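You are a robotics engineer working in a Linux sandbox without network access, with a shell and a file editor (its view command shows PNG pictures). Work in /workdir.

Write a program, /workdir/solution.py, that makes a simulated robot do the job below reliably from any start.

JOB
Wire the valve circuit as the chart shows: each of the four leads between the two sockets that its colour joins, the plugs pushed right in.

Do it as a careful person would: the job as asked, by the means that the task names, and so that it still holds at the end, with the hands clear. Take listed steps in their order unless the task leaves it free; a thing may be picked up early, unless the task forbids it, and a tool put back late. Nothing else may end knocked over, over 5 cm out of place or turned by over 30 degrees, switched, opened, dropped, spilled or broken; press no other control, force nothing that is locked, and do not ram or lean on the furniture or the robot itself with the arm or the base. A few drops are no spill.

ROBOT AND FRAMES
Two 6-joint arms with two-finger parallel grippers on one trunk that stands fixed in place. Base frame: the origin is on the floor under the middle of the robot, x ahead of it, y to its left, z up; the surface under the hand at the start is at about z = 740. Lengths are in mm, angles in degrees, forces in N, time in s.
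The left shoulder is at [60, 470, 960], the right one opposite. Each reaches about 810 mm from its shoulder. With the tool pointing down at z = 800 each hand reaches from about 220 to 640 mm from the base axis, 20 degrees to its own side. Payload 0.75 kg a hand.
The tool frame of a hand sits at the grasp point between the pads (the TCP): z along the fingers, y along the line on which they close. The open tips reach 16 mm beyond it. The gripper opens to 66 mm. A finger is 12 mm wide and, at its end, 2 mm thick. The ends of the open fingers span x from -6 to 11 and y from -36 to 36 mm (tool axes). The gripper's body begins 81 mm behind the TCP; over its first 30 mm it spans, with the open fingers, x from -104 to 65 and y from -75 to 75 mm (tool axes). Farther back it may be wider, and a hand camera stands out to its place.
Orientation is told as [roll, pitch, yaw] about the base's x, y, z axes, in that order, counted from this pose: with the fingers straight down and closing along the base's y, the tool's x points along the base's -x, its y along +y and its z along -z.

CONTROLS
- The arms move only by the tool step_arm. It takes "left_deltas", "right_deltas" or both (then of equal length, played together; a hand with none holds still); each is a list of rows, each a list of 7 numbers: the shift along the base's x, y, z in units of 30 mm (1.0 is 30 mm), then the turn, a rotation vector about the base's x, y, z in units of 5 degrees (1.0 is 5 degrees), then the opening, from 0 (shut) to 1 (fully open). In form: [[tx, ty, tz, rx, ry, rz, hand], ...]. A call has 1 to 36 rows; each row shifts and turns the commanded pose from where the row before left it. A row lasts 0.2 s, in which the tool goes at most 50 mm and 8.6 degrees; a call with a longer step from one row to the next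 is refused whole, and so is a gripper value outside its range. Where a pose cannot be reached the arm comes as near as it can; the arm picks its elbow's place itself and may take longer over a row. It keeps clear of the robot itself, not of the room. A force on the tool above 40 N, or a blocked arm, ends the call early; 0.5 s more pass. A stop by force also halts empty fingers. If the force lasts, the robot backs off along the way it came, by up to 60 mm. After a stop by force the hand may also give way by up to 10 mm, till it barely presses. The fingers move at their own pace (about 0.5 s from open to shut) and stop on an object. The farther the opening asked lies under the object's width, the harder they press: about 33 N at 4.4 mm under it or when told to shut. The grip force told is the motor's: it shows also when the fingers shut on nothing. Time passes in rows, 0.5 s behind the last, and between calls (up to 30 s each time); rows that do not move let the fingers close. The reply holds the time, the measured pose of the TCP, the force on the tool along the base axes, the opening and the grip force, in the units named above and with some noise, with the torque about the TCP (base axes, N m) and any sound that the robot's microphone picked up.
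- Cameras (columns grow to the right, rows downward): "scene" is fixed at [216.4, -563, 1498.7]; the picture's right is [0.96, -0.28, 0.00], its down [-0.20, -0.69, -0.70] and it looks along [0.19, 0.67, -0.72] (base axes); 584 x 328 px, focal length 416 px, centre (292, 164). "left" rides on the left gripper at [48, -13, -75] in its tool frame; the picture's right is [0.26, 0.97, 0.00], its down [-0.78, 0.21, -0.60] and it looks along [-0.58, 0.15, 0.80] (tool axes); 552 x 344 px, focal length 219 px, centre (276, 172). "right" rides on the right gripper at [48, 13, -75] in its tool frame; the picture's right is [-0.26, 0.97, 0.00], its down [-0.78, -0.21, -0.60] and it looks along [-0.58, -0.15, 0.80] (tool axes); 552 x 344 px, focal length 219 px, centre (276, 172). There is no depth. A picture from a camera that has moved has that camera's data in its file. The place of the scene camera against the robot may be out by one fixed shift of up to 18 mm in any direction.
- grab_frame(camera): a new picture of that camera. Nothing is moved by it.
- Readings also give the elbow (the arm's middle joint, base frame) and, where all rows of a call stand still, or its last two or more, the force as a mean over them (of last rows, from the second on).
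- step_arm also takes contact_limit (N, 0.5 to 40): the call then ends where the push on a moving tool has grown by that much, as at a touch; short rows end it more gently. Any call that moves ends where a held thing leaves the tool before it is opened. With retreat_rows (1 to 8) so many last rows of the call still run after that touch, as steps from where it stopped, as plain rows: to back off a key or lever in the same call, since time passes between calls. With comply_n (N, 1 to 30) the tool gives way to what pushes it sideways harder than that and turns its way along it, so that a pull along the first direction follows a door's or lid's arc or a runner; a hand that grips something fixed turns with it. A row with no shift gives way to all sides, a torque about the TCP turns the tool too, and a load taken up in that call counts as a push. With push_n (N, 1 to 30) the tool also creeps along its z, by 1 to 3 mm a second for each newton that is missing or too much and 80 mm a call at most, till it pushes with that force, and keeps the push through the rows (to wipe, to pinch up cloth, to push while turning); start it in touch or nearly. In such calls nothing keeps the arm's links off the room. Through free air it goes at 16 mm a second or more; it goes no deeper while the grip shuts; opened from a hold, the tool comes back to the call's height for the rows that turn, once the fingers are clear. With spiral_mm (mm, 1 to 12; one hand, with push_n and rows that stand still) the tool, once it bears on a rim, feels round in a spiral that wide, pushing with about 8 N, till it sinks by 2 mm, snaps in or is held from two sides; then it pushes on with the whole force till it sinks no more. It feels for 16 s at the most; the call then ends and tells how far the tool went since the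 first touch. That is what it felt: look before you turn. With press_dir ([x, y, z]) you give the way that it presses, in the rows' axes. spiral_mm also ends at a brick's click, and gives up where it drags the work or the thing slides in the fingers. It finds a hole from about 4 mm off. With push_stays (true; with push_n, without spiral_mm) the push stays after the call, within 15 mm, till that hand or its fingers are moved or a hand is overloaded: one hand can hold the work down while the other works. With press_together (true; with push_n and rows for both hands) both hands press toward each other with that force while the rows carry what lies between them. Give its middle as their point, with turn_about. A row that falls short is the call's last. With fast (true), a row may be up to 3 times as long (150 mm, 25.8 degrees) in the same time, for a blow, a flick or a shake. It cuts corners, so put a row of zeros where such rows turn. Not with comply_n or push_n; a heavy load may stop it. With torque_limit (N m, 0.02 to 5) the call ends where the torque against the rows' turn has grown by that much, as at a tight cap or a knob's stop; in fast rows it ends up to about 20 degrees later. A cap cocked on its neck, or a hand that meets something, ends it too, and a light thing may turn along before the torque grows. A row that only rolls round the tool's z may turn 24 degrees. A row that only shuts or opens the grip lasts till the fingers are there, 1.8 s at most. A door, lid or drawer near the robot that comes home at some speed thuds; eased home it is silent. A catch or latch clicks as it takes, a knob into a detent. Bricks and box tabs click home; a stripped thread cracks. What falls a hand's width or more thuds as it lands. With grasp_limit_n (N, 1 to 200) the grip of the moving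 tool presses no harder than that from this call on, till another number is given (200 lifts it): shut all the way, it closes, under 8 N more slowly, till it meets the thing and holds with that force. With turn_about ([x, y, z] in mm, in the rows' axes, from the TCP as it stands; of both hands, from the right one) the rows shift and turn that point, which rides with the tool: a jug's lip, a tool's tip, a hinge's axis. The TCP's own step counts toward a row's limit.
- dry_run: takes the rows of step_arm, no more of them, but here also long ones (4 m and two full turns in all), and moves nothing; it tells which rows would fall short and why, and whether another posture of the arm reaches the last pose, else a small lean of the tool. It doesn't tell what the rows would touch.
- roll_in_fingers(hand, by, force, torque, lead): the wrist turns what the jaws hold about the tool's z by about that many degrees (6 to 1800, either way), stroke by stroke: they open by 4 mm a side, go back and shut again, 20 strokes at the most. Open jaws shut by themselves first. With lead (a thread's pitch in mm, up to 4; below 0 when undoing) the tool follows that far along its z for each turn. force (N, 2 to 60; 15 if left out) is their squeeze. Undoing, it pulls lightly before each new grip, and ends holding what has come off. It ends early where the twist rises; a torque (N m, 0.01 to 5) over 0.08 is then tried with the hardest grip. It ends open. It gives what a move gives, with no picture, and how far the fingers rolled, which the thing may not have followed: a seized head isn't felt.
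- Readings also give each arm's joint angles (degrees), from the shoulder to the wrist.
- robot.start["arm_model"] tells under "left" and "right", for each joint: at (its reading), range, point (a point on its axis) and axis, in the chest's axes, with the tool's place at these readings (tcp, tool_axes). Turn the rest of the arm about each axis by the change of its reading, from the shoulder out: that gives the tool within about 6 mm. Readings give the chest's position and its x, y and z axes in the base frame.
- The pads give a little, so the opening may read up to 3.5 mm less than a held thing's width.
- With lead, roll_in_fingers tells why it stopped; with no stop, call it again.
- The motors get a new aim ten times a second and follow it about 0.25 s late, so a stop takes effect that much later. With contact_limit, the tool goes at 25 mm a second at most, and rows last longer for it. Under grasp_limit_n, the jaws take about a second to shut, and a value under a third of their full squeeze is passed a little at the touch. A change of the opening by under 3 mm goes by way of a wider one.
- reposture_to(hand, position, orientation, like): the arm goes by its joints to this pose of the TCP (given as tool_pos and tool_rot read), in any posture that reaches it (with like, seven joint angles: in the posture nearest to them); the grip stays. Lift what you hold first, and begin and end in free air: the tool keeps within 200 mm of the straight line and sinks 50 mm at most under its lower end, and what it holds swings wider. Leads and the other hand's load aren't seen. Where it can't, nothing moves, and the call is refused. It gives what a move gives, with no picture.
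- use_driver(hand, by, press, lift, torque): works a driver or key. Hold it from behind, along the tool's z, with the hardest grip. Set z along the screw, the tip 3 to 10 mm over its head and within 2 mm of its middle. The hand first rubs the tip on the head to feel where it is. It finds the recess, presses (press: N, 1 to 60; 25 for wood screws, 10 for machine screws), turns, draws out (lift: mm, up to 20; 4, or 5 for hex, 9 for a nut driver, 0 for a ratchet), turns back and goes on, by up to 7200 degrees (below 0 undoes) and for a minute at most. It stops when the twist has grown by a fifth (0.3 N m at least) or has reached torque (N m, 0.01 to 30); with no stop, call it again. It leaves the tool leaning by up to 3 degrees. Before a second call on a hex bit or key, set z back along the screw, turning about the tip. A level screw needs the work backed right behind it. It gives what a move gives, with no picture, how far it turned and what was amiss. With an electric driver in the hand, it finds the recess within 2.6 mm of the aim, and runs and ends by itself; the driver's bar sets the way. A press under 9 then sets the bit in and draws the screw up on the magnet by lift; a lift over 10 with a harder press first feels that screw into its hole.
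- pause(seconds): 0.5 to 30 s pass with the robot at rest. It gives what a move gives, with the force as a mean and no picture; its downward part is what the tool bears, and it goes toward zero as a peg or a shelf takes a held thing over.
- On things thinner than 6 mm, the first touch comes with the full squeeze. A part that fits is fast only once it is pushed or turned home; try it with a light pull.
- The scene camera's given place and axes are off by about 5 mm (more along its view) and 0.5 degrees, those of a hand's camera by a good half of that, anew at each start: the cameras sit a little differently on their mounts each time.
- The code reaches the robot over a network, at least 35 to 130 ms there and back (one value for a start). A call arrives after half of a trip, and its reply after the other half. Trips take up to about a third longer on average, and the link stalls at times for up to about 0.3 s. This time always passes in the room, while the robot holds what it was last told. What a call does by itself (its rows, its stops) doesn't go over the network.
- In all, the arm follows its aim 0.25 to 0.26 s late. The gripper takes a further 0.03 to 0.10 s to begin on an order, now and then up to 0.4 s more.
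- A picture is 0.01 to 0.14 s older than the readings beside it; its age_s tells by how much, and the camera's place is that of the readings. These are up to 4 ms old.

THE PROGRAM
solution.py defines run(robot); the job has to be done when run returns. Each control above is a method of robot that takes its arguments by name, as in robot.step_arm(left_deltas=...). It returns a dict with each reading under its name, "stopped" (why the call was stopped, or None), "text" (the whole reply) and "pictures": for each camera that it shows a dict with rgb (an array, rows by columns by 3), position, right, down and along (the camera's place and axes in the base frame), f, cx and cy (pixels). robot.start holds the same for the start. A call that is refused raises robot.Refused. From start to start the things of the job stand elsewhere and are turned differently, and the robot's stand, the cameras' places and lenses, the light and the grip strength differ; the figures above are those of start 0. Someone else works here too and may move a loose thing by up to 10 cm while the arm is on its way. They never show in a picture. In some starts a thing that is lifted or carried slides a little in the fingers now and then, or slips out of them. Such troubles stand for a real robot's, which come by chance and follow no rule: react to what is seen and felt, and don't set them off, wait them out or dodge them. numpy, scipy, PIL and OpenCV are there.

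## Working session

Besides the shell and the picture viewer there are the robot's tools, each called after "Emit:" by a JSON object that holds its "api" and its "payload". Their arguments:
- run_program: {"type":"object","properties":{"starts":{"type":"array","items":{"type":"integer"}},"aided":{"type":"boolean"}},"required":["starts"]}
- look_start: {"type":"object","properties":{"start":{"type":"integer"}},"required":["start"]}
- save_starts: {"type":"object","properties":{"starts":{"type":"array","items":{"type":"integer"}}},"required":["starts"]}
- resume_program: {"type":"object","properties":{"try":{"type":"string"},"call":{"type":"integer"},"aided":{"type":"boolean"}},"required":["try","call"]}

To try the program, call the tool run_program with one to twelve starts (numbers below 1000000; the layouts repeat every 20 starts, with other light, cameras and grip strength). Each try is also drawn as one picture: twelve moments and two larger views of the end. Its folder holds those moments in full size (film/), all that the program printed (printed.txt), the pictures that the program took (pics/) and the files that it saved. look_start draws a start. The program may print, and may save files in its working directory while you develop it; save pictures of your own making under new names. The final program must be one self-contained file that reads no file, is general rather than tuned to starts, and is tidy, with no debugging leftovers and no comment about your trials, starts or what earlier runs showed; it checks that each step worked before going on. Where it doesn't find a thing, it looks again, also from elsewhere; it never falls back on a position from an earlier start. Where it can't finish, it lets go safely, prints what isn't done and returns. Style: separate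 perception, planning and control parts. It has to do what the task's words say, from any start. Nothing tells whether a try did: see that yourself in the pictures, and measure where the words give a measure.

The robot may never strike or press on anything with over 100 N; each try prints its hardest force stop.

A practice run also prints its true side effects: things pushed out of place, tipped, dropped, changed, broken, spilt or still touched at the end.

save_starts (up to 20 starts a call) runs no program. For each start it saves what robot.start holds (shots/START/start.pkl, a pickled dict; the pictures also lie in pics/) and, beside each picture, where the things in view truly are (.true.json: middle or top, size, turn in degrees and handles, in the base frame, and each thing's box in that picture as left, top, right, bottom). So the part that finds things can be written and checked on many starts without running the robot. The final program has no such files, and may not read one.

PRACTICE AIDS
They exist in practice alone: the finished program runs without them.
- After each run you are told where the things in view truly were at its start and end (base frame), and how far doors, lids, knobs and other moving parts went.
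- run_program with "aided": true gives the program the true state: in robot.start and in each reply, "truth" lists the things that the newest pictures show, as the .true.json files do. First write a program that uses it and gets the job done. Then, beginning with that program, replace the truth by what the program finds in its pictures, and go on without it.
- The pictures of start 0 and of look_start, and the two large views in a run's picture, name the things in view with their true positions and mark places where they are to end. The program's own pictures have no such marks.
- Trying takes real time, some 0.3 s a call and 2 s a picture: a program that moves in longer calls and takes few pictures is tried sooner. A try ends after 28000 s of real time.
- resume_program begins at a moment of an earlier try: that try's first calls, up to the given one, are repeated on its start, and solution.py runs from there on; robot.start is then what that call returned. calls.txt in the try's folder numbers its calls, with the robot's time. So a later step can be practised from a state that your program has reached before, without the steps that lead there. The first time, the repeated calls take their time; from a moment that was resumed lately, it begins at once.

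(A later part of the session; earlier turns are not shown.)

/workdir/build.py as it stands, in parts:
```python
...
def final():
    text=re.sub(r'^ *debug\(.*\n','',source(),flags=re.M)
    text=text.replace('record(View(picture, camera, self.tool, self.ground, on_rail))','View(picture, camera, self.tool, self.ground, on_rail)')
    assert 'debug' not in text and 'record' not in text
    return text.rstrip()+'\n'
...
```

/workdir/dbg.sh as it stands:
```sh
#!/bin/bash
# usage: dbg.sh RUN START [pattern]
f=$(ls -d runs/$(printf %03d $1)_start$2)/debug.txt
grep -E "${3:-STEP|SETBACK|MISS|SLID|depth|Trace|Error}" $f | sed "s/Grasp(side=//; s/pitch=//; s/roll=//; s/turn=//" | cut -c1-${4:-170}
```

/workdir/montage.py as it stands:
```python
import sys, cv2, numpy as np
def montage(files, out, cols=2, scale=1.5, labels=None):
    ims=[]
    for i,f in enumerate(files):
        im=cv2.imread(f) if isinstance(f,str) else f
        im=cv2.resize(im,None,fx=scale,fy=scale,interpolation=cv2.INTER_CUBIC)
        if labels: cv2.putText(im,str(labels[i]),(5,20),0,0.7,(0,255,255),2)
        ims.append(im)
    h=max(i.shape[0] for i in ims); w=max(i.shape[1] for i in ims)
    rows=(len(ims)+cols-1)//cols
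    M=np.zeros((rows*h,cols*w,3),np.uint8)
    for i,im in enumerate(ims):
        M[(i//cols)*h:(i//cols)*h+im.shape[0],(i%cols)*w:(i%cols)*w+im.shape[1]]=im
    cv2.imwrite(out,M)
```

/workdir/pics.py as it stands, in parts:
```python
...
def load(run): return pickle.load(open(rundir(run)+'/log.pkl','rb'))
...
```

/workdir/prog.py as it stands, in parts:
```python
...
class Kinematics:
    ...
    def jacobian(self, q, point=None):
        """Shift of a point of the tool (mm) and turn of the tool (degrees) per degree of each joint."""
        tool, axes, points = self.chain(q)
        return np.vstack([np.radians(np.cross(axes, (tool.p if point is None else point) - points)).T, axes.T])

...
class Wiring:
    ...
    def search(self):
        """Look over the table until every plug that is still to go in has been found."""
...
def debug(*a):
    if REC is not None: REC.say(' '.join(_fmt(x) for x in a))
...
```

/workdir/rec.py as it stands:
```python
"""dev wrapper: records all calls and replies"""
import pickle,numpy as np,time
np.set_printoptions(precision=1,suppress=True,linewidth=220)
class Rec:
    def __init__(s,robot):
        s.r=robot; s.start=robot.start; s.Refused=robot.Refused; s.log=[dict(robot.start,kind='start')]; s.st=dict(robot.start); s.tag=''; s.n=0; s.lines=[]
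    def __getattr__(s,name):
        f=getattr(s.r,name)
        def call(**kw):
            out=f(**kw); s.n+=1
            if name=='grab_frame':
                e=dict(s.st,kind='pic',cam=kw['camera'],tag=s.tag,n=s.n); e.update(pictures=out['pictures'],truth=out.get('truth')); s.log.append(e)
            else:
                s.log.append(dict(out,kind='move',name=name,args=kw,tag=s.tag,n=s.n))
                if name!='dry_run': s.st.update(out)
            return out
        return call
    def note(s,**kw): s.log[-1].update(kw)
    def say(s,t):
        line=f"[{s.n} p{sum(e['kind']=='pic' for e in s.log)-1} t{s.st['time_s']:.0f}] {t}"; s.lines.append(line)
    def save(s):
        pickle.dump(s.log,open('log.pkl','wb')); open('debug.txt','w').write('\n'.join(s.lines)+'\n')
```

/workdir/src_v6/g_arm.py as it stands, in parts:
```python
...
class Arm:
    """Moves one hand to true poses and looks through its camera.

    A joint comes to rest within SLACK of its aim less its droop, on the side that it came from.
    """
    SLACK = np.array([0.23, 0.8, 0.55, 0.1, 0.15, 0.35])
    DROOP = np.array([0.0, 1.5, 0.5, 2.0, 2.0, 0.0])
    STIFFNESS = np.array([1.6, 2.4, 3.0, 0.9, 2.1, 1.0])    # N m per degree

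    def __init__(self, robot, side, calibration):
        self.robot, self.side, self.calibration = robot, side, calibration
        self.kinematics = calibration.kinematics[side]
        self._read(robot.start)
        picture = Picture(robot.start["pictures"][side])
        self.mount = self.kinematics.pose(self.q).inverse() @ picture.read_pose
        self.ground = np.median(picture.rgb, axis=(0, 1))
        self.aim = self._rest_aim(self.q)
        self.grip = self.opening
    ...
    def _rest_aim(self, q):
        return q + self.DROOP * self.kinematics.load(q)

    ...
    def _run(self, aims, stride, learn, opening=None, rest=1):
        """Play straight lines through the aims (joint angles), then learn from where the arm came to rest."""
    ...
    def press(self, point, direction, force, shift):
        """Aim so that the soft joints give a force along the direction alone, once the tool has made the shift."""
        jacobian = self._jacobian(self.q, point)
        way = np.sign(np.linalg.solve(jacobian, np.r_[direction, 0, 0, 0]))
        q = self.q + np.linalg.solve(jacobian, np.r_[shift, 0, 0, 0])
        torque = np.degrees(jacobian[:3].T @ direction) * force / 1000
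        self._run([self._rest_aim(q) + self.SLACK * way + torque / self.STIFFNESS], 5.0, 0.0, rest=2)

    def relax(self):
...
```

```bash
cd /workdir; grep -n -B14 -A8 "SETBACK the right arm was stopped" runs/029_start57/debug.txt | cut -c1-190; echo ======; grep -n -B12 -A8 "SETBACK the left arm was stopped" runs/029_start53/debug.txt | cut -c1-190; cat pics.py
```

```text
233-[296 p65 t423] held ([-0.1  1.  -0.   0.  -1.2  0.3] 0.49)
234-[298 p66 t424] look right None
235-[298 p66 t424] held ([ 0.4  0.5 -0.9 -0.1  0.6 -0.6] 0.51)
236-[299 p66 t426] steer -14 [-16.9   1.    0.2]
237-[300 p66 t427] steer -8 [-11.1   2.1  -1.4]
238-[301 p66 t428] steer -4 [-6.2  1.  -1.4]
239-[302 p66 t429] steer -3 [-3.7  0.6 -0.1]
240-[303 p66 t430] touch [1.5 0.7 0.1]
241-[304 p66 t432] press 6 [5.2 0.8 0.7]
242-[305 p66 t434] press 10 [11.8  0.9  0.8]
243-[306 p66 t436] press 14 [15.1  0.8  1. ]
244-[309 p66 t441] regrip 11.70
245-[310 p66 t444] press 12 [16.  -0.8 -0.2]
246-[311 p66 t446] press 17 [16.1 -0.4 -0. ]
247:[312 p66 t448] SETBACK the right arm was stopped: stopped in row 5 (right hand): the arm was blocked; the commanded pose is now the measured one
248-[316 p67 t452] look right (False [ 0.1 -0.9 -0.1 -0.2  0.  -0.2] [-0.2 -0.9 -0.4])
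249-[316 p67 t452] seen ()
250-[318 p68 t456] look right (False [ 0.1  0.8 -0.4  0.1 -0.   0.1] [-0.1  1.   0.4])
251-[318 p68 t456] depth 6 green 16.58
252-[318 p68 t456] depth 7 blue 16.71
253-[320 p69 t459] look right (False [-0.2  0.1 -0.2  0.   0.  -0. ] [0.3 0.1 0.1])
254-[320 p69 t459] depth 4 black 16.16
255-[320 p69 t459] depth 5 green 16.80
======
164-[233 p61 t345] steer -14 [-16.1  -2.2  -0.1]
165-[234 p61 t346] steer -8 [-8.6 -0.7  0. ]
166-[235 p61 t347] steer -4 [-4.4 -0.4 -0.9]
167-[236 p61 t348] steer -3 [-4.  -0.4 -0.9]
168-[237 p61 t349] steer -2 [-2.1 -0.4  0.3]
169-[238 p61 t350] touch [ 1.8 -0.6 -0. ]
170-[239 p61 t352] press 6 [ 3.5 -1.3 -0.1]
171-[240 p61 t354] press 10 [10.5 -1.6 -0.2]
172-[241 p61 t356] press 14 [15.5 -2.1 -0.4]
173-[244 p61 t361] regrip 11.50
174-[245 p61 t364] press 12 [16.3 -1.3 -0.3]
175-[246 p61 t366] press 17 [16.2 -2.  -0.4]
176:[247 p61 t368] SETBACK the left arm was stopped: stopped in row 7 (left hand): the arm was blocked; the commanded pose is now the measured one
177-[251 p62 t372] look left (False [-0.1  0.5 -0.1  0.1  0.  -0. ] [ 0.   0.4 -0.2])
178-[251 p62 t372] seen ()
179-[253 p63 t375] look left (False [-0.1  0.4 -0.5  0.   0.2  0.2] [0.2 0.5 0.5])
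180-[253 p63 t375] seen ((black [-82. 337.] -5 0.62) (green [-12. -19.] -74 0.91))
181-[255 p64 t378] look left (False [-0.6  0.4 -0.4  0.1  0.2  0. ] [0.7 0.5 0.6])
182-[255 p64 t378] seen ((black [-78. 337.] -6 0.72) (black [-30. 320.] 13 0.61) (blue [-67. 270.] -28 0.72) (green [-13. -17.] -75 0.88))
183-[255 p64 t378] PULL green [-12.5 -17.2] [-60.   72.1] -13 Grasp(side='left', pitch=-12.0, roll=0.0, turn=0.0) 4.70 [-77.2 129.6] -73
184-[257 p65 t381] look left (False [-0.3 -0.2 -0.2 -0.   0.  -0. ] [ 0.3 -0.3  0.1])
import sys,pickle,glob,cv2,numpy as np
from montage import montage
def rundir(run):
    run=str(run); a=run.split('_')
    return glob.glob(f'/workdir/runs/{int(a[0]):03d}_'+(f'start{a[1]}' if len(a)>1 else '*'))[0]
def load(run): return pickle.load(open(rundir(run)+'/log.pkl','rb'))
def piclist(log): return [e for e in log if e['kind']=='pic']
def upright(e): 
    im=e['pictures'][e['cam']]['rgb']
    return np.ascontiguousarray(im[::-1,::-1,::-1] if e['cam']!='scene' else im[...,::-1])
if __name__=='__main__':
    P=piclist(load(sys.argv[1])); idx=eval(sys.argv[2]) if len(sys.argv)>2 and sys.argv[2]!='all' else range(len(P))
    cols=int(sys.argv[3]) if len(sys.argv)>3 else 3; sc=float(sys.argv[4]) if len(sys.argv)>4 else 1.0
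    montage([upright(P[i]) for i in idx],'/workdir/view/p.png',cols,sc,[f"{i} {P[i]['tag']}" for i in idx])
```

```bash
cd /workdir; cat > t_blk.py <<'E'
import sys,numpy as np
from pics import load
np.set_printoptions(precision=1,suppress=True,linewidth=200)
log=load(sys.argv[1]); a,b=int(sys.argv[2]),int(sys.argv[3])
for e in log:
    if e['kind']=='move' and a<=e['n']<=b:
        side='left' if 'left_deltas' in e['args'] else 'right'
        rows=np.array(e['args'][side+'_deltas'])
        print(e['n'],side,len(rows),'shift',rows[:,:3].sum(0)*30,'turn',rows[:,3:6].sum(0)*5,'pos',np.array(e[side+'_tool_pos']),'rot',np.array(e[side+'_tool_rot']),'F',np.array(e[side+'_wrist_force']),'open',e[side+'_opening'],e[side+'_grip_force'],e['stopped'] and 'STOP')
E
python3 t_blk.py 29_57 303 315; echo; python3 t_blk.py 29_53 238 250
```

```text
303 right 3 shift [ 5.4 -0.4  0.2] turn [ 0.1  0.2 -0.1] pos [436.4 111.9 788.5] rot [ 32.9 -25.4 -12.7] F [-6.  -8.9  1.4] open 11.7 33.3 None
304 right 8 shift [ 25.6 -13.1   5.1] turn [ 0.5 -0.7 -2. ] pos [440.1 111.9 789. ] rot [ 33.  -25.5 -12.7] F [-8.2 -3.3  0.9] open 11.7 32.9 None
305 right 8 shift [ 25.5 -11.5   3.4] turn [ 0.2 -0.7 -1.3] pos [446.8 111.9 789. ] rot [ 32.8 -25.7 -12.5] F [-16.4 -13.    3.2] open 11.7 33.3 None
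306 right 7 shift [ 18.5 -10.8   3.6] turn [-0.1 -0.7 -1.2] pos [450.2 111.7 789.1] rot [ 32.7 -25.8 -12.4] F [-15.7  -8.1  -0.4] open 11.7 33.1 None
307 right 7 shift [-58.6  37.5  -4.7] turn [-0.1  1.7  4.7] pos [450.5 111.7 788.6] rot [ 33.5 -26.1 -12.8] F [ 7.  11.  -4.2] open 11.7 33.1 None
308 right 3 shift [0. 0. 0.] turn [0. 0. 0.] pos [449.1 110.  786.5] rot [ 32.8 -25.7 -12.6] F [ 4.4  9.  -3. ] open 19.5 0.2 None
309 right 3 shift [0. 0. 0.] turn [0. 0. 0.] pos [448.4 111.4 787.7] rot [ 33.3 -25.7 -12.6] F [ 5.9 11.7  0.3] open 11.7 33.0 None
310 right 14 shift [ 49.  -30.2   3.4] turn [ 0.5 -1.6 -3.9] pos [449.4 112.  788.3] rot [ 33.  -25.7 -12.8] F [-19.3 -11.2   2.1] open 11.6 33.0 None
311 right 7 shift [ 19.4 -13.3   4.4] turn [-0.1 -0.6 -2. ] pos [449.6 112.4 788.5] rot [ 32.7 -25.7 -12.8] F [-26.3 -17.8   3.1] open 11.6 33.1 None
312 right 7 shift [ 19.1 -14.2   4.5] turn [-0.2 -0.6 -1.8] pos [449.6 112.5 788. ] rot [ 32.5 -25.8 -12.9] F [-1.4 -1.6  2.5] open 11.6 32.8 STOP
313 right 2 shift [0. 0. 0.] turn [0. 0. 0.] pos [449.5 112.5 788. ] rot [ 32.5 -25.8 -12.9] F [-1.   0.5  1. ] open 11.6 32.7 None
314 right 3 shift [0. 0. 0.] turn [0. 0. 0.] pos [449.4 112.6 788.3] rot [ 32.5 -25.7 -12.9] F [-0.5 -0.2 -0.9] open 29.6 0.0 None
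315 right 7 shift [-31.8   3.1  63.1] turn [ 1.4 -0.2 -0.1] pos [419.4 111.4 834.2] rot [ 32.3 -25.5 -12.7] F [ 0.5 -0.1 -3.4] open 29.6 0.2 None

238 left 2 shift [ 3.8  0.3 -0.2] turn [ 0.1  0.  -0. ] pos [497.9 -50.5 783.2] rot [-27.9 -28.5   9.4] F [-6.3  8.1  1.5] open 11.7 32.9 None
239 left 8 shift [22.  13.3  6. ] turn [-0.6 -0.8  1.7] pos [499.4 -51.1 783. ] rot [-27.9 -28.4   9. ] F [-8.   2.8 -0.7] open 11.7 32.7 None
240 left 7 shift [20.5 11.1  4.2] turn [-0.2 -0.4  0.7] pos [506.  -51.2 782.7] rot [-27.8 -28.3   8.3] F [-13.9   7.2  -0.7] open 11.7 33.4 None
241 left 7 shift [17.5 10.9  4.3] turn [-0.1 -0.6  0.6] pos [510.7 -51.5 782.2] rot [-27.8 -28.5   7.6] F [-18.5   8.2   0.1] open 11.7 33.4 None
242 left 7 shift [-49.3 -38.7  -8.9] turn [ 0.4  1.5 -4.8] pos [510.9 -50.7 782.6] rot [-27.9 -28.4   7.8] F [-4.6  5.6  1.9] open 11.7 33.0 None
243 left 3 shift [0. 0. 0.] turn [0. 0. 0.] pos [511.3 -50.3 782.7] rot [-27.8 -28.7   7.6] F [-2.7  4.8  0. ] open 19.8 0.0 None
244 left 3 shift [0. 0. 0.] turn [0. 0. 0.] pos [511.3 -50.3 782.8] rot [-28.  -28.4   8. ] F [-3.4  4.6 -0.2] open 11.5 33.1 None
245 left 13 shift [43.3 32.7  6.9] turn [-0.5 -1.5  3.9] pos [512.  -51.5 782.4] rot [-28.1 -28.4   7.8] F [-15.    5.4   1.9] open 11.5 33.5 None
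246 left 7 shift [16.5 13.5  5.2] turn [-0.3 -0.8  1.2] pos [511.9 -52.  782.3] rot [-27.9 -28.4   7.4] F [-18.4   1.7   0.3] open 11.5 32.9 None
247 left 7 shift [15.8 14.1  5.3] turn [-0.  -0.7  1.2] pos [512.  -50.7 782.7] rot [-28.  -28.3   7.4] F [-6.   8.6  2.4] open 11.5 32.7 STOP
248 left 2 shift [0. 0. 0.] turn [0. 0. 0.] pos [511.9 -50.8 782.7] rot [-28.1 -28.2   7.5] F [-7.3  7.3  1.6] open 11.5 32.7 None
249 left 3 shift [0. 0. 0.] turn [0. 0. 0.] pos [512.1 -51.5 783.5] rot [-28.3 -28.3   7.5] F [-1.5  2.1  1.3] open 29.6 0.1 None
250 left 7 shift [-31.4  -1.5  58.9] turn [-0.8 -0.5  0.2] pos [484.5 -51.1 831.3] rot [-28.  -28.7   7.5] F [ 7.3 -8.2 -2. ] open 29.6 0.1 None
```

```bash
cd /workdir; cat > t_lead.py <<'E'
import sys,re,numpy as np,glob,pickle
np.set_printoptions(precision=1,suppress=True,linewidth=200)
out=[]
for d in sorted(glob.glob('runs/02[89]_*')):
    try: log=pickle.load(open(d+'/log.pkl','rb'))
    except Exception as e: print(d,e); continue
    mv={e['n']:e for e in log if e['kind']=='move'}
    L=open(d+'/debug.txt').read().splitlines()
    for i,l in enumerate(L):
        if 'regrip' in l and 'press' in L[i+1] and 'press 12' in L[i+1]:
            n=int(l[1:].split()[0]); tot=np.zeros(6); res=[]; F=[]
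            side='left' if 'left_deltas' in mv[n]['args'] else 'right'
            p0=np.array(mv[n][side+'_tool_pos']); stop=False
            for k in (1,2,3):
                e=mv.get(n+k)
                if e is None: break
                rows=np.array(e['args'][side+'_deltas'])
                if rows[:,0].sum()<0: break
                tot+=rows[:,:6].sum(0)*[30,30,30,5,5,5]
                res.append(np.linalg.norm(p0+tot[:3]-e[side+'_tool_pos'])); F.append(-e[side+'_wrist_force'][0]); stop|=bool(e['stopped'])
            dep=[float(re.search(r'\[ *(-?[\d.]+)',x.split('press')[1]).group(1)) for x in L[i+1:i+4] if ' press ' in x]
            out.append((res[-1],d[5:],side,np.array(res),np.array(F),np.array(dep),round(mv[n][side+'_tool_rot'][0]),stop))
for o in sorted(out,key=lambda o:-o[0])[:22]: print(*o[1:])
print(len(out), np.percentile([o[0] for o in out],[10,50,90]))
g=np.array([np.diff(o[5]) for o in out if len(o[5])==3]); print('gain 12->17',np.percentile(g[:,0],[10,50,90,100]),'17->22',np.percentile(g[:,1],[10,50,90,100]))
E
python3 t_lead.py
```

```text
029_start57 right [ 57.1  80.9 105.1] [19.3 26.3  1.4] [16.  16.1] 33 True
029_start53 left [54.9 77.2 97.9] [15.  18.4  6. ] [16.3 16.2] -28 True
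028_start45 left [52.  72.8 93.6] [ 7.1 16.6 17.5] [15.7 15.7 15.9] -21 False
029_start188 left [49.5 69.6 89.5] [19.4 24.1 29. ] [16.1 16.  16.2] -22 False
028_start168 right [48.5 67.  85.6] [20.7 22.8 29.3] [15.  15.1 15.2] 23 False
029_start53 left [47.6 66.2 84.9] [15.5 19.8 26.9] [15.2 15.2 15.3] -16 False
029_start124 left [51.3 66.9 82.7] [19.8 21.3 31.2] [15.9 16.2 16.4] -22 False
028_start168 right [44.8 63.3 81.9] [20.4 27.3 24.9] [16.4 16.6 16.7] 23 False
028_start168 right [44.3 62.9 81.4] [20.7 25.7 31.8] [16.3 16.5 16.6] 23 False
028_start168 right [43.6 62.  80.4] [ 9.6 21.5 22.6] [15.2 15.2 15.3] 22 False
029_start57 right [43.5 61.4 79.2] [19.2 24.1 29.6] [15.7 15.8 15.8] 10 False
029_start188 left [43.9 61.3 78.6] [12.4 19.1 29.5] [15.  15.1 15.3] -12 False
028_start45 left [42.1 59.8 77.9] [16.9 16.6 26.5] [16.2 16.7 16.7] -11 False
028_start45 right [42.2 59.8 77.7] [20.1 24.3 28.9] [15.7 15.9 15.8] 12 False
028_start168 left [41.8 59.8 77.5] [18.2 27.  32.5] [16.4 16.4 16.5] -11 False
028_start45 left [42.1 59.5 77.2] [15.2 19.6 28.7] [15.  15.  15.1] -11 False
028_start45 left [42.2 59.5 77. ] [12.9 25.  29.5] [16.1 16.2 16.3] -12 False
028_start45 left [42.  59.3 76.8] [13.2 23.6 26.6] [15.  15.  15.1] -11 False
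029_start136 left [52.6 63.7 74.7] [12.6 17.7 18.7] [16.4 16.6 16.6] -21 False
029_start53 left [40.9 57.5 74.3] [14.2 21.  26.4] [15.4 15.5 15.6] -5 False
029_start57 left [39.9 56.2 72.4] [17.9 19.3 25.6] [16.3 16.4 16.4] 0 False
029_start57 right [38.7 54.8 71.5] [18.9 27.1 32.8] [16.3 16.5 16.6] -2 False
75 [44.4 56.7 81.7]
gain 12->17 [0.  0.1 0.2 1.7] 17->22 [0.  0.1 0.3 1. ]
```

```bash
cd /workdir; python3 - <<'E'
def sub(f,a,b):
    t=open(f).read(); assert t.count(a)==1,(f,a,t.count(a)); open(f,'w').write(t.replace(a,b))
f='src/g_arm.py'
sub(f,'''        torque = np.degrees(jacobian[:3].T @ direction) * force / 1000
        self._run([self._rest_aim(q) + self.SLACK * way + torque / self.STIFFNESS], 5.0, 0.0, rest=2)
''','''        bend = np.degrees(jacobian[:3].T @ direction) * force / 1000 / self.STIFFNESS
        bend *= min(1.0, self.FARTHEST_AIM / np.linalg.norm(jacobian[:3] @ bend))
        self._run([self._rest_aim(q) + self.SLACK * way + bend], 5.0, 0.0, rest=2)
''')
sub(f,'''# N m per degree
''','''# N m per degree
    FARTHEST_AIM = 78.0    # beyond the tool while it presses; much more counts as a blocked arm
''')
E
./dbg.sh 29 53 "STEP|SETBACK|PULL|pinch|tips|ORDER|CROSS" 200
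```

```text
[14 p5 t26] ORDER (red green blue black)
[16 p6 t29] STEP black [-32.7 232.1] -30 'left', -12.0, 0.0, 0.0) None 0.90 ([-90. 326.] 0)
[24 p9 t39] tips -1.35 [-1.4 -0.9 -1.3 -0.   0.4 -0. ]
[36 p11 t57] STEP black [-73.5 203. ] 147 'left', 12.0, 0.0, 0.0) None 3.20 ([-30. 318.] 25)
[40 p13 t69] STEP black [-67.9 200.7] -26 'left', -12.0, 0.0, 0.0) None 1.00 ([-20. 318.] 0)
[48 p16 t78] tips -0.59 [ 1.3 -0.1 -0.6  0.4  0.2 -0.7]
[60 p18 t96] STEP blue [-85.6 113.5] -32 'left', -12.0, 0.0, 0.0) None 1.00 ([-80. 262.] 0)
[68 p21 t106] tips -0.54 [ 1.2 -1.4 -0.5 -0.4 -0.   0.4]
[79 p23 t122] STEP blue [-112.1   74.5] -35 'left', -12.0, 0.0, 0.0) None 2.70 ([-20. 278.] 0)
[87 p26 t133] tips -0.31 [-0.2  0.7 -0.4  0.3  0.4  0.3]
[97 p27 t150] STEP red [-133.9  -34.4] 3 'left', -12.0, 0.0, 0.0) 0 0.00 None
[105 p30 t160] tips 1.60 [ 2.9 -4.3  1.7 -0.3 -0.2  0.4]
[128 p33 t192] STEP red [-129.   -82.3] 5 'left', -12.0, 0.0, 0.0) 2 0.10 None
[130 p34 t197] STEP red [-125.   -98.8] -45 'left', -12.0, 0.0, 0.0) 2 0.10 None
[138 p37 t207] tips 5.72 [ 3.3 -4.   5.8 -0.3 -0.2 -0.2]
[138 p37 t207] SETBACK the fingers do not get down beside the red plug
[143 p38 t214] PULL red [-123.8 -102.1] [-143.7  -77. ] -53 'left', -12.0, 0.0, 0.0) 4.10 [-228.3   34.5] -53
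[150 p40 t224] pinch? -0.29 True
[150 p40 t224] pinch 23.40
[150 p40 t224] SETBACK the fingers do not get at the red lead alone
[154 p41 t228] STEP red [-118.3 -108.9] -50 'left', -20.0, 0.0, 0.0) 2 0.30 None
[162 p44 t237] tips -0.35 [ 1.4 -2.8 -0.3 -0.4 -0.4 -0.2]
[185 p47 t270] STEP green [ -48.2 -162.1] -24 'right', -20.0, 0.0, 0.0) 6 1.20 None
[190 p49 t280] STEP green [-106.7 -131.6] -82 'right', -12.0, 10.0, 0.0) 6 2.50 None
[198 p52 t290] tips 4.98 [ 3.6  7.4  5.   0.7 -0.4 -0.1]
[198 p52 t290] SETBACK the fingers do not get down beside the green plug
[203 p53 t298] PULL green [-105.2 -131.8] [-108.1  -84.9] -86 'left', -12.0, 0.0, 0.0) 3.00 [-140.8  -11.9] -66
[211 p55 t312] pinch? 0.55 False
[212 p55 t313] pinch 2.40
[218 p56 t324] STEP green [-122.5  -59. ] -72 'left', -28.0, 0.0, 0.0) 6 3.80 None
[226 p59 t334] tips 0.31 [ 0.8  0.2  0.3 -0.1 -0.   0.1]
[247 p61 t368] SETBACK the left arm was stopped: stopped in row 7 (left hand): the arm was blocked; the commanded pose is now the measured one
[255 p64 t378] PULL green [-12.5 -17.2] [-60.   72.1] -13 'left', -12.0, 0.0, 0.0) 4.70 [-77.2 129.6] -73
[262 p66 t388] pinch? 8.07 False
[262 p66 t388] pinch 23.80
[262 p66 t388] SETBACK the fingers do not get at the green lead alone
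[270 p69 t397] PULL green [-13.8  -4.6] [-26.9  40.5] -72 'left', -20.0, 18.0, 0.0) 7.00 [-105.    57.7] -12
[277 p71 t409] pinch? -0.30 False
[278 p71 t410] pinch 2.20
[284 p72 t421] STEP green [-55.  50.] -18 'left', -20.0, 0.0, 0.0) 5 1.30 None
[292 p75 t430] tips -0.50 [ 1.  -0.3 -0.4 -0.4 -0.2  0.2]
[317 p79 t467] STEP blue [-68.5 269.4] -28 'left', -12.0, 0.0, 0.0) 3 0.00 None
[325 p82 t477] tips 1.12 [ 0.2  0.6  1.2  0.5 -0.1  0.1]
[350 p86 t513] STEP blue [-16.6 280.8] -10 'left', -12.0, 0.0, 0.0) 7 3.70 ([-210.  -26.] 25)
[356 p89 t525] STEP blue [-80.8 231.1] 70 'left', -12.0, 0.0, 0.0) 7 3.90 ([-210.  -10.] 25)
[364 p92 t535] tips -0.44 [ 1.  -0.2 -0.4 -0.1  0.2  0.3]
[381 p97 t561] STEP blue [-205.4  -23. ] -54 'right', -12.0, 18.0, 0.0) 7 4.00 None
[390 p100 t574] tips 1.56 [ 1.2  4.1  1.6  0.3 -0.1  0.4]
[413 p103 t608] STEP black [-21.4 319.8] 12 'left', -20.0, 0.0, 0.0) 4 0.50 None
[422 p106 t622] tips 0.09 [ 2.2 -0.4  0.2 -0.4  0.   0.2]
[445 p109 t657] STEP black [-76.6 334. ] -3 'left', -12.0, 0.0, 0.0) 1 0.00 None
[447 p110 t661] STEP black [-88.7 280.4] 71 'left', -12.0, 0.0, 0.0) 1 0.00 None
[455 p113 t672] tips 0.43 [-0.1 -1.4  0.5 -0.1 -0.1 -0.4]
```

```bash
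cd /workdir; python3 build.py final; cp -r src src_v7; python3 - <<'E'
import ast,re,collections
t=open('solution.py').read(); tree=ast.parse(t)
names=collections.Counter(re.findall(r'[A-Za-z_]\w*',t))
defs=set()
for n in ast.walk(tree):
    if isinstance(n,(ast.FunctionDef,ast.ClassDef)): defs.add(n.name)
    if isinstance(n,ast.Name) and isinstance(n.ctx,ast.Store): defs.add(n.id)
    if isinstance(n,ast.Attribute) and isinstance(n.ctx,ast.Store): defs.add(n.attr)
    if isinstance(n,ast.alias): defs.add((n.asname or n.name).split('.')[-1])
print('once:',[d for d in defs if names[d]<2])
for f in ast.walk(tree):
    if isinstance(f,ast.FunctionDef):
        st={n.id for n in ast.walk(f) if isinstance(n,ast.Name) and isinstance(n.ctx,ast.Store)}|{a.arg for a in f.args.args}
        ld={n.id for n in ast.walk(f) if isinstance(n,ast.Name) and isinstance(n.ctx,ast.Load)}
        u=st-ld-{'_','self'}
        if u: print(f.name,u)
print(len(t.splitlines()),max(map(len,t.splitlines())))
print(re.findall(r'\n\n\n\n+',t), [l for l in t.splitlines() if re.search(r'open\(|pickle|debug|start \d|trial|/workdir',l)])
E
grep -n -B3 "^class \|^def " solution.py | grep -v "^--" | awk -F'[-:]' 'NR>0' >/dev/null; python3 - <<'E'
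L=open('/workdir/solution.py').read().split('\n')
for i,l in enumerate(L):
    if (l.startswith(('class ','def ','@','# ====')) and not L[i-1].startswith(('@','#')) and not (L[i-1]=='' and L[i-2]=='')): print(i+1,l[:60],'|',L[i-2][:40])
E
```

```text
once: ['__matmul__']
1859 120
['\n\n\n\n'] []
21 # ========================================================== | from scipy.spatial.transform import Rota
121 # ========================================================== |     return Pose(rotation([roll, 0, 0]), 
125 class Picture: | # ======================================
739 class Kinematics: |         return ndimage.map_coordinates(s
1277 class Failure(Exception): | # ======================================
```

```bash
cd /workdir; python3 - <<'E'
t=open('build.py').read()
t=t.replace("""    assert 'debug' not in text""","""    text=re.sub(r'\\n\\n+(?=class |def |@|# =+\\n# [A-Z])','\\n\\n\\n',text)
    assert 'debug' not in text""")
open('build.py','w').write(t)
E
python3 build.py final; python3 -c "import ast;ast.parse(open('/workdir/solution.py').read())"; sed -n '1,30p;118,132p;738,748p' solution.py; grep -n "^# [A-Z][a-z]*$" solution.py; tail -75 solution.py; md5sum solution.py
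```

```text
"""Wire the valve circuit: plug each lead into the two sockets that the chart gives for its colour.

The file has four parts: geometry, perception, planning and control. Lengths are in mm, angles in degrees.
Unless said otherwise, poses are in the rail's frame. It lies in the modules' fronts, in the middle of the
row of sockets, with x into the fronts, y to the left and z up.
"""
import contextlib
import itertools
from collections import Counter
from dataclasses import dataclass
from functools import cached_property

import cv2
import numpy as np
from scipy import ndimage
from scipy.linalg import block_diag
from scipy.optimize import nnls
from scipy.spatial import KDTree
from scipy.spatial.transform import Rotation


# ======================================================================================
# Geometry
# ======================================================================================

SIDES = {"left": 1, "right": -1}
FULL_OPENING = 66.0
TOOL_DOWN = np.diag([-1.0, 1.0, -1.0])
# Sections through a finger, in the tool's frame: z, least and greatest x, least and greatest y outside the pad.
FINGER = ((16.0, -2.1, 7.8, 0.0, 1.8), (-29.6, -17.3, 17.0, 4.2, 21.8),
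def plug_in_socket(socket, depth=PIN_LENGTH, roll=0.0):
    """A plug in line with a socket, its pin that deep in it."""
    return Pose(rotation([roll, 0, 0]), SOCKETS[socket] + depth * FORWARD - PIN_TIP)


# ======================================================================================
# Perception
# ======================================================================================


class Picture:
    """One camera picture. Pixel coordinates are array indices (column, row)."""

    def __init__(self, data):
        self.rgb = data["rgb"].astype(np.float32)
    def __call__(self, points):
        cells = (points[..., :2] - self.CORNER) / self.CELL
        return ndimage.map_coordinates(self.room, np.moveaxis(cells, -1, 0), order=1)


class Kinematics:
    """An arm's six joints, in the base frame."""

    def __init__(self, model, chest):
        self.joints = [i for i, axis in enumerate(model["axis"]) if np.linalg.norm(axis) > 0.5]
        self.zero = np.array(model["at"])[self.joints]
23:# Geometry
124:# Perception
939:# Planning
1277:# Control
        if step.spot is None:
            self.insert(step.socket, colour)
            self.searches = 0
            view = self.look()
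            self.bench.note_plugs(view)
            self.secure(step.socket, view)
        else:
            swing = self.planner.swing(step) if task.socket is None else None
            if swing is not None:
                self.travel(swing)
            self.lay_down(colour, step.spot)

    def advance(self):
        """Bring one plug nearer to its socket."""
        if not self.bench.all_found and (self.searches == 0 or not self.bench.lying):
            if self.searches == self.MOST_SEARCHES:
                raise Failure("a plug is not to be found")
            self.search()
        if self.schedule is None:
            self.schedule = Schedule(self.bench, self.planner)
        task, step = self.choose()
        if task is None:
            return
        self.schedule.moves_aside[task.plug.colour] += task.socket is None
        if step is None:
            return self.pull_free(task.plug)
        try:
            self.do(task, step)
        except Hindered as reason:
            print(f"Setback: {reason}.")
            self.let_go()
            self.pull_free(step.plug)

    def recover(self):
        """After a setback: lay back what the hand still holds, or else just open it and draw back."""
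        origin, self.origin = self.origin, None
        if origin is not None and self.arm.opening > 3.0:
            if (self.arm.tool @ self.held)(PIN_TIP)[0] > -15:
                self.back_off()
            self.set_down(origin)
        else:
            self.let_go()
        self.bench.note_plugs(self.look())

    def run(self):
        self.survey()
        upset = False
        for _ in range(self.MOST_STEPS):
            try:
                if upset:
                    self.recover()
                    upset = False
                if len(self.bench.taken) == len(SOCKETS):
                    return self.inspect()
                self.advance()
            except Setback as reason:
                print(f"Setback: {reason}.")
                upset = True
        raise Failure("too many setbacks")


def run(robot):
    job = Wiring(robot)
    try:
        job.run()
        print("All eight plugs are right in.")
    except Exception as reason:
        print(f"Giving up: {reason}. Sockets that have no plug right in, counted from the left:",
              [socket + 1 for socket in range(len(SOCKETS)) if socket not in job.bench.right_in])
            job.recover()
    with contextlib.suppress(Setback, robot.Refused):
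        if job.held is not None:
            job.let_go()
        job.stand_back()
ca77590bcc44009656f58d89a08cfd2a  solution.py
```

Emit:
{"api": "run_program", "payload": {"starts": [200,201,202,203,204,205,206,207,208,209]}}

```text
start 200: the program ran to its end; ended at 597 s after 406 calls; force stops 0; side effects: none; picture: runs/030_start200/film.png
truly, at the start (base frame, mm): red lead middle [374.0, -108.0, 744.0]; red plug middle [471.0, -23.0, 746.0], turned -56.0 degrees; red plug middle [495.0, -64.0, 746.0], turned -57.0 degrees; black lead middle [271.0, 210.0, 743.0]; black plug middle [398.0, 186.0, 746.0], turned -112.0 degrees; black plug middle [380.0, 141.0, 746.0], turned -112.0 degrees; green lead middle [300.0, -195.0, 743.0]; green plug middle [425.0, -170.0, 747.0], turned -95.0 degrees; green plug middle [428.0, -224.0, 746.0], turned -90.0 degrees; blue lead middle [347.0, 27.0, 743.0]; blue plug middle [464.0, 82.0, 746.0], turned -76.0 degrees; blue plug middle [476.0, 35.0, 746.0], turned -76.0 degrees; wiring chart middle [734.0, 11.0, 893.0], turned -85.0 degrees; end cap middle [330.0, 427.0, 764.0], turned -20.0 degrees
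truly, at the end (base frame, mm): red lead middle [411.0, 101.0, 761.0]; red plug middle [513.0, 213.0, 780.0], turned -90.0 degrees; red plug middle [513.0, 88.0, 780.0], turned -90.0 degrees; black lead middle [394.0, 62.0, 761.0]; black plug middle [512.0, 162.0, 780.0], turned -91.0 degrees; black plug middle [512.0, -37.0, 780.0], turned -90.0 degrees; green lead middle [422.0, -61.0, 761.0]; green plug middle [512.0, -89.0, 780.0], turned -90.0 degrees; green plug middle [512.0, -162.0, 780.0], turned -90.0 degrees; blue lead middle [402.0, -88.0, 760.0]; blue plug middle [512.0, 36.0, 780.0], turned -90.0 degrees; blue plug middle [512.0, -214.0, 780.0], turned -90.0 degrees; small parts tray middle [470.0, 475.0, 744.0], turned -90.0 degrees; wiring chart middle [734.0, 11.0, 893.0], turned -85.0 degrees
All eight plugs are right in.

start 201: the program ran to its end; ended at 620 s after 408 calls; force stops 0; side effects: none; picture: runs/030_start201/film.png
truly, at the start (base frame, mm): red lead middle [298.0, -89.0, 747.0]; red plug middle [424.0, -49.0, 746.0], turned 108.0 degrees; red plug middle [415.0, -84.0, 746.0], turned 91.0 degrees; black lead middle [375.0, 248.0, 743.0]; black plug middle [499.0, 213.0, 746.0], turned -117.0 degrees; black plug middle [478.0, 170.0, 746.0], turned -117.0 degrees; green lead middle [319.0, -127.0, 744.0]; green plug middle [438.0, -171.0, 746.0], turned -120.0 degrees; green plug middle [416.0, -214.0, 746.0], turned -122.0 degrees; blue lead middle [339.0, 22.0, 743.0]; blue plug middle [460.0, 69.0, 746.0], turned -78.0 degrees; blue plug middle [468.0, 23.0, 746.0], turned -80.0 degrees; end cap middle [330.0, 427.0, 764.0], turned -20.0 degrees; small piston middle [447.0, 429.0, 755.0],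 turned -90.0 degrees; end cap middle [330.0, 485.0, 764.0], turned -55.0 degrees; cap stand middle [330.0, 485.0, 752.0], turned -90.0 degrees
truly, at the end (base frame, mm): red lead middle [415.0, 100.0, 762.0]; red plug middle [512.0, 213.0, 780.0], turned 90.0 degrees; red plug middle [513.0, 88.0, 780.0], turned -90.0 degrees; black lead middle [394.0, 63.0, 762.0]; black plug middle [513.0, 161.0, 780.0], turned -90.0 degrees; black plug middle [512.0, -37.0, 780.0], turned -90.0 degrees; green lead middle [436.0, -55.0, 764.0]; green plug middle [512.0, -89.0, 780.0], turned -90.0 degrees; green plug middle [512.0, -161.0, 780.0], turned -91.0 degrees; blue lead middle [422.0, -90.0, 770.0]; blue plug middle [512.0, -214.0, 780.0], turned -90.0 degrees; blue plug middle [512.0, 36.0, 780.0], turned -90.0 degrees
All eight plugs are right in.

start 202: the program ran to its end; ended at 544 s after 353 calls; force stops 0; side effects: none; picture: runs/030_start202/film.png
truly, at the start (base frame, mm): red lead middle [362.0, -90.0, 743.0]; red plug middle [474.0, -26.0, 746.0], turned -71.0 degrees; red plug middle [490.0, -71.0, 746.0], turned -71.0 degrees; black lead middle [418.0, 340.0, 743.0]; black plug middle [540.0, 381.0, 746.0], turned -82.0 degrees; black plug middle [547.0, 333.0, 746.0], turned -82.0 degrees; green lead middle [302.0, -184.0, 743.0]; green plug middle [416.0, -122.0, 746.0], turned -72.0 degrees; green plug middle [430.0, -168.0, 746.0], turned -72.0 degrees; blue lead middle [365.0, 162.0, 743.0]; blue plug middle [483.0, 110.0, 746.0], turned -125.0 degrees; blue plug middle [456.0, 70.0, 746.0], turned -125.0 degrees; end cap middle [330.0, 477.0, 764.0], turned -20.0 degrees; small piston middle [447.0, 479.0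, 755.0], turned -90.0 degrees; end cap middle [330.0, 535.0, 764.0], turned -55.0 degrees; cap stand middle [330.0, 535.0, 752.0], turned -90.0 degrees
truly, at the end (base frame, mm): red lead middle [389.0, 198.0, 760.0]; red plug middle [513.0, 263.0, 780.0], turned -90.0 degrees; red plug middle [513.0, 138.0, 780.0], turned -90.0 degrees; black lead middle [394.0, 114.0, 761.0]; black plug middle [513.0, 211.0, 780.0], turned -90.0 degrees; black plug middle [512.0, 14.0, 780.0], turned -91.0 degrees; green lead middle [388.0, -70.0, 758.0]; green plug middle [512.0, -39.0, 780.0], turned -90.0 degrees; green plug middle [512.0, -112.0, 780.0], turned -90.0 degrees; blue lead middle [402.0, -37.0, 762.0]; blue plug middle [512.0, 86.0, 780.0], turned -90.0 degrees; blue plug middle [512.0, -164.0, 780.0], turned -90.0 degrees; small parts tray middle [470.0, 525.0, 744.0], turned -90.0 degrees
All eight plugs are right in.

start 203: the program ran to its end; ended at 656 s after 427 calls; force stops 0; side effects: none; picture: runs/030_start203/film.png
truly, at the start (base frame, mm): red lead middle [360.0, -72.0, 743.0]; red plug middle [476.0, -15.0, 746.0], turned -74.0 degrees; red plug middle [488.0, -61.0, 746.0], turned -74.0 degrees; black lead middle [273.0, 251.0, 743.0]; black plug middle [402.0, 242.0, 746.0], turned -105.0 degrees; black plug middle [389.0, 195.0, 746.0], turned -105.0 degrees; green lead middle [319.0, -204.0, 743.0]; green plug middle [446.0, -228.0, 746.0], turned -111.0 degrees; green plug middle [429.0, -272.0, 746.0], turned -111.0 degrees; blue lead middle [341.0, 155.0, 743.0]; blue plug middle [469.0, 173.0, 746.0], turned -93.0 degrees; blue plug middle [467.0, 125.0, 746.0], turned -93.0 degrees; end cap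 middle [330.0, 427.0, 764.0], turned -20.0 degrees; small piston middle [447.0, 429.0, 755.0], turned -90.0 degrees; end cap middle [330.0, 485.0, 764.0], turned -55.0 degrees; large piston middle [447.0, 475.0, 755.0], turned -90.0 degrees
truly, at the end (base frame, mm): red lead middle [389.0, 150.0, 760.0]; red plug middle [512.0, 213.0, 780.0], turned -90.0 degrees; red plug middle [512.0, 89.0, 780.0], turned -90.0 degrees; black lead middle [394.0, 61.0, 761.0]; black plug middle [512.0, 162.0, 780.0], turned -90.0 degrees; black plug middle [512.0, -36.0, 780.0], turned -90.0 degrees; green lead middle [388.0, -120.0, 759.0]; green plug middle [512.0, -88.0, 780.0], turned -90.0 degrees; green plug middle [512.0, -162.0, 780.0], turned -90.0 degrees; blue lead middle [402.0, -87.0, 763.0]; blue plug middle [512.0, 36.0, 780.0], turned -90.0 degrees; blue plug middle [512.0, -213.0, 780.0], turned -90.0 degrees; end cap middle [330.0, 427.0, 764.0], turned -20.0 degrees; end cap middle [330.0, 485.0, 764.0], turned -55.0 degrees; cap stand middle [330.0, 485.0, 752.0], turned -90.0 degrees; end cap middle [330.0, 543.0, 764.0], turned -90.0 degrees
Setback: the fingers do not get down beside the red plug.
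All eight plugs are right in.

start 204: the program ran to its end; ended at 513 s after 353 calls; force stops 0; side effects: none; picture: runs/030_start204/film.png
truly, at the start (base frame, mm): red lead middle [268.0, -24.0, 744.0]; red plug middle [400.0, -45.0, 747.0], turned -102.0 degrees; red plug middle [376.0, -85.0, 746.0], turned -108.0 degrees; black lead middle [398.0, 237.0, 743.0]; black plug middle [496.0, 321.0, 746.0], turned -60.0 degrees; black plug middle [520.0, 279.0, 746.0], turned -60.0 degrees; green lead middle [266.0, -270.0, 743.0]; green plug middle [366.0, -188.0, 746.0], turned -61.0 degrees; green plug middle [389.0, -230.0, 746.0], turned -61.0 degrees; blue lead middle [289.0, 9.0, 744.0]; blue plug middle [401.0, 72.0, 746.0], turned -72.0 degrees; blue plug middle [417.0, 27.0, 746.0], turned -70.0 degrees; wiring chart middle [734.0, 18.0, 893.0], turned -96.0 degrees; end cap middle [330.0, 427.0, 764.0], turned -20.0 degrees
truly, at the end (base frame, mm): red lead middle [451.0, 81.0, 771.0]; red plug middle [512.0, 213.0, 780.0], turned 91.0 degrees; red plug middle [512.0, 88.0, 780.0], turned -88.0 degrees; black lead middle [394.0, 62.0, 760.0]; black plug middle [513.0, 161.0, 780.0], turned -90.0 degrees; black plug middle [512.0, -37.0, 780.0], turned -90.0 degrees; green lead middle [388.0, -119.0, 759.0]; green plug middle [512.0, -89.0, 780.0], turned -90.0 degrees; green plug middle [512.0, -162.0, 780.0], turned -90.0 degrees; blue lead middle [440.0, -53.0, 771.0]; blue plug middle [512.0, 36.0, 780.0], turned -90.0 degrees; blue plug middle [512.0, -213.0, 780.0], turned -91.0 degrees; small parts tray middle [470.0, 475.0, 744.0], turned -90.0 degrees; wiring chart middle [734.0, 18.0, 893.0], turned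 -96.0 degrees
All eight plugs are right in.

start 205: the program ran to its end; ended at 618 s after 419 calls; force stops 0; side effects: none; picture: runs/030_start205/film.png
truly, at the start (base frame, mm): red lead middle [313.0, -72.0, 743.0]; red plug middle [427.0, -10.0, 746.0], turned -72.0 degrees; red plug middle [441.0, -56.0, 746.0], turned -72.0 degrees; black lead middle [321.0, 194.0, 743.0]; black plug middle [417.0, 282.0, 746.0], turned -59.0 degrees; black plug middle [441.0, 240.0, 747.0], turned -59.0 degrees; green lead middle [288.0, -247.0, 743.0]; green plug middle [405.0, -190.0, 746.0], turned -75.0 degrees; green plug middle [417.0, -236.0, 746.0], turned -75.0 degrees; blue lead middle [369.0, 157.0, 744.0]; blue plug middle [497.0, 114.0, 746.0], turned -118.0 degrees; blue plug middle [461.0, 73.0, 746.0], turned -122.0 degrees; end cap middle [330.0, 427.0, 764.0], turned -20.0 degrees; small piston middle [447.0, 429.0, 755.0], turned -90.0 degrees; end cap middle [330.0, 485.0, 764.0], turned -55.0 degrees; cap stand middle [330.0, 485.0, 752.0], turned -90.0 degrees
truly, at the end (base frame, mm): red lead middle [389.0, 146.0, 759.0]; red plug middle [513.0, 213.0, 780.0], turned -90.0 degrees; red plug middle [512.0, 88.0, 780.0], turned -90.0 degrees; black lead middle [436.0, 22.0, 771.0]; black plug middle [512.0, -36.0, 780.0], turned -91.0 degrees; black plug middle [512.0, 161.0, 780.0], turned -89.0 degrees; green lead middle [388.0, -120.0, 757.0]; green plug middle [512.0, -89.0, 780.0], turned -90.0 degrees; green plug middle [512.0, -162.0, 780.0], turned -90.0 degrees; blue lead middle [437.0, -83.0, 771.0]; blue plug middle [512.0, -213.0, 780.0], turned -90.0 degrees; blue plug middle [513.0, 36.0, 780.0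], turned -90.0 degrees; wiring chart middle [744.0, 61.0, 893.0], turned -99.0 degrees
Setback: a lead lies across the black plug.
All eight plugs are right in.

start 206: the program ran to its end; ended at 556 s after 382 calls; force stops 0; side effects: none; picture: runs/030_start206/film.png
truly, at the start (base frame, mm): red lead middle [362.0, -55.0, 743.0]; red plug middle [491.0, -47.0, 746.0], turned -97.0 degrees; red plug middle [485.0, -95.0, 746.0], turned -97.0 degrees; black lead middle [356.0, 213.0, 743.0]; black plug middle [459.0, 290.0, 746.0], turned -64.0 degrees; black plug middle [480.0, 247.0, 746.0], turned -64.0 degrees; green lead middle [317.0, -283.0, 743.0]; green plug middle [429.0, -218.0, 746.0], turned -71.0 degrees; green plug middle [445.0, -264.0, 746.0], turned -71.0 degrees; blue lead middle [287.0, 114.0, 743.0]; blue plug middle [415.0, 132.0, 746.0], turned -93.0 degrees; blue plug middle [413.0, 84.0, 746.0], turned -93.0 degrees; end cap middle [330.0, 427.0, 764.0], turned -20.0 degrees
truly, at the end (base frame, mm): red lead middle [389.0, 150.0, 760.0]; red plug middle [512.0, 213.0, 780.0], turned -90.0 degrees; red plug middle [512.0, 89.0, 780.0], turned -90.0 degrees; black lead middle [397.0, 70.0, 768.0]; black plug middle [512.0, -37.0, 780.0], turned -90.0 degrees; black plug middle [512.0, 162.0, 780.0], turned 90.0 degrees; green lead middle [388.0, -120.0, 758.0]; green plug middle [512.0, -89.0, 780.0], turned -90.0 degrees; green plug middle [512.0, -162.0, 780.0], turned -90.0 degrees; blue lead middle [401.0, -87.0, 764.0]; blue plug middle [512.0, 36.0, 780.0], turned -90.0 degrees; blue plug middle [512.0, -213.0, 780.0], turned -90.0 degrees; small parts tray middle [470.0, 475.0, 744.0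], turned -90.0 degrees
All eight plugs are right in.

start 207: the program ran to its end; ended at 709 s after 478 calls; force stops 0; side effects: none; picture: runs/030_start207/film.png
truly, at the start (base frame, mm): red lead middle [320.0, 53.0, 745.0]; red plug middle [440.0, 6.0, 746.0], turned -122.0 degrees; red plug middle [415.0, -34.0, 746.0], turned -122.0 degrees; black lead middle [284.0, 123.0, 743.0]; black plug middle [376.0, 214.0, 746.0], turned -56.0 degrees; black plug middle [402.0, 174.0, 746.0], turned -56.0 degrees; green lead middle [336.0, -144.0, 743.0]; green plug middle [465.0, -151.0, 746.0], turned -104.0 degrees; green plug middle [454.0, -198.0, 746.0], turned -104.0 degrees; blue lead middle [372.0, 189.0, 746.0]; blue plug middle [497.0, 165.0, 746.0], turned -111.0 degrees; blue plug middle [480.0, 120.0, 746.0], turned -111.0 degrees; end cap middle [330.0, 427.0, 764.0], turned -20.0 degrees; small piston middle [447.0, 429.0, 755.0], turned -90.0 degrees; end cap middle [330.0, 485.0, 764.0], turned -55.0 degrees
truly, at the end (base frame, mm): red lead middle [389.0, 152.0, 759.0]; red plug middle [512.0, 213.0, 780.0], turned -90.0 degrees; red plug middle [512.0, 89.0, 780.0], turned -90.0 degrees; black lead middle [421.0, 50.0, 771.0]; black plug middle [512.0, 161.0, 780.0], turned 90.0 degrees; black plug middle [512.0, -36.0, 780.0], turned 90.0 degrees; green lead middle [388.0, -120.0, 758.0]; green plug middle [512.0, -89.0, 780.0], turned -90.0 degrees; green plug middle [513.0, -161.0, 780.0], turned -90.0 degrees; blue lead middle [405.0, -74.0, 764.0]; blue plug middle [512.0, 36.0, 780.0], turned -90.0 degrees; blue plug middle [512.0, -213.0, 780.0], turned -90.0 degrees; small parts tray middle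 [470.0, 475.0, 744.0], turned -90.0 degrees; wiring chart middle [730.0, 78.0, 893.0], turned -86.0 degrees
Setback: a lead lies across the black plug.
Setback: a lead lies across the black plug.
Setback: a lead lies across the blue plug.
All eight plugs are right in.

start 208: the program ran to its end; ended at 594 s after 400 calls; force stops 0; side effects: none; picture: runs/030_start208/film.png
truly, at the start (base frame, mm): red lead middle [280.0, -54.0, 745.0]; red plug middle [409.0, -40.0, 746.0], turned -95.0 degrees; red plug middle [403.0, -87.0, 747.0], turned -95.0 degrees; black lead middle [282.0, 77.0, 743.0]; black plug middle [394.0, 142.0, 746.0], turned -71.0 degrees; black plug middle [409.0, 96.0, 746.0], turned -71.0 degrees; green lead middle [270.0, -151.0, 743.0]; green plug middle [391.0, -195.0, 746.0], turned -120.0 degrees; green plug middle [367.0, -236.0, 746.0], turned -120.0 degrees; blue lead middle [369.0, -48.0, 743.0]; blue plug middle [480.0, 18.0, 746.0], turned -70.0 degrees; blue plug middle [496.0, -27.0, 746.0], turned -70.0 degrees; end cap middle [330.0, 377.0, 764.0], turned -20.0 degrees; small piston middle [447.0, 379.0, 755.0], turned -90.0 degrees; end cap middle [330.0, 435.0, 764.0], turned -55.0 degrees; cap stand middle [330.0, 435.0, 752.0], turned -90.0 degrees
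truly, at the end (base frame, mm): red lead middle [393.0, 98.0, 775.0]; red plug middle [513.0, 38.0, 780.0], turned 89.0 degrees; red plug middle [512.0, 163.0, 780.0], turned -90.0 degrees; black lead middle [395.0, 13.0, 759.0]; black plug middle [513.0, 111.0, 780.0], turned -90.0 degrees; black plug middle [512.0, -87.0, 780.0], turned -90.0 degrees; green lead middle [388.0, -174.0, 759.0]; green plug middle [512.0, -139.0, 780.0], turned -90.0 degrees; green plug middle [512.0, -212.0, 780.0], turned -90.0 degrees; blue lead middle [401.0, -140.0, 762.0]; blue plug middle [512.0, -14.0, 780.0], turned -89.0 degrees; blue plug middle [512.0, -264.0, 780.0], turned -90.0 degrees; end cap middle [330.0, 435.0, 764.0], turned -55.0 degrees; cap stand middle [330.0, 435.0, 752.0], turned -90.0 degrees; end cap middle [330.0, 493.0, 764.0], turned -90.0 degrees; large piston middle [447.0, 425.0, 755.0], turned -90.0 degrees
All eight plugs are right in.

start 209: the program ran to its end; ended at 679 s after 447 calls; force stops 0; side effects: none; picture: runs/030_start209/film.png
truly, at the start (base frame, mm): red lead middle [318.0, -185.0, 743.0]; red plug middle [429.0, -120.0, 746.0], turned -70.0 degrees; red plug middle [445.0, -165.0, 746.0], turned -70.0 degrees; black lead middle [313.0, 160.0, 743.0]; black plug middle [441.0, 177.0, 746.0], turned -93.0 degrees; black plug middle [438.0, 129.0, 746.0], turned -93.0 degrees; green lead middle [364.0, -325.0, 743.0]; green plug middle [488.0, -287.0, 746.0], turned -84.0 degrees; green plug middle [493.0, -335.0, 746.0], turned -84.0 degrees; blue lead middle [382.0, -45.0, 743.0]; blue plug middle [473.0, 47.0, 746.0], turned -55.0 degrees; blue plug middle [500.0, 8.0, 746.0], turned -55.0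 degrees; end cap middle [330.0, 327.0, 764.0], turned -20.0 degrees; end cap middle [330.0, 385.0, 764.0], turned -55.0 degrees; cap stand middle [330.0, 385.0, 752.0], turned -90.0 degrees
truly, at the end (base frame, mm): red lead middle [389.0, 50.0, 760.0]; red plug middle [512.0, 113.0, 780.0], turned -90.0 degrees; red plug middle [512.0, -12.0, 780.0], turned -90.0 degrees; black lead middle [408.0, -38.0, 770.0]; black plug middle [512.0, -137.0, 780.0], turned -90.0 degrees; black plug middle [512.0, 61.0, 780.0], turned -89.0 degrees; green lead middle [387.0, -222.0, 760.0]; green plug middle [512.0, -189.0, 780.0], turned -90.0 degrees; green plug middle [512.0, -262.0, 780.0], turned -90.0 degrees; blue lead middle [415.0, -185.0, 772.0]; blue plug middle [512.0, -314.0, 780.0], turned -90.0 degrees; blue plug middle [512.0, -64.0, 780.0], turned -90.0 degrees; small parts tray middle [470.0, 375.0, 744.0], turned -90.0 degrees; coil spring middle [493.0, 329.0, 752.0], turned 50.0 degrees; wiring chart middle [735.0, -27.0, 893.0], turned -89.0 degrees
All eight plugs are right in.
```

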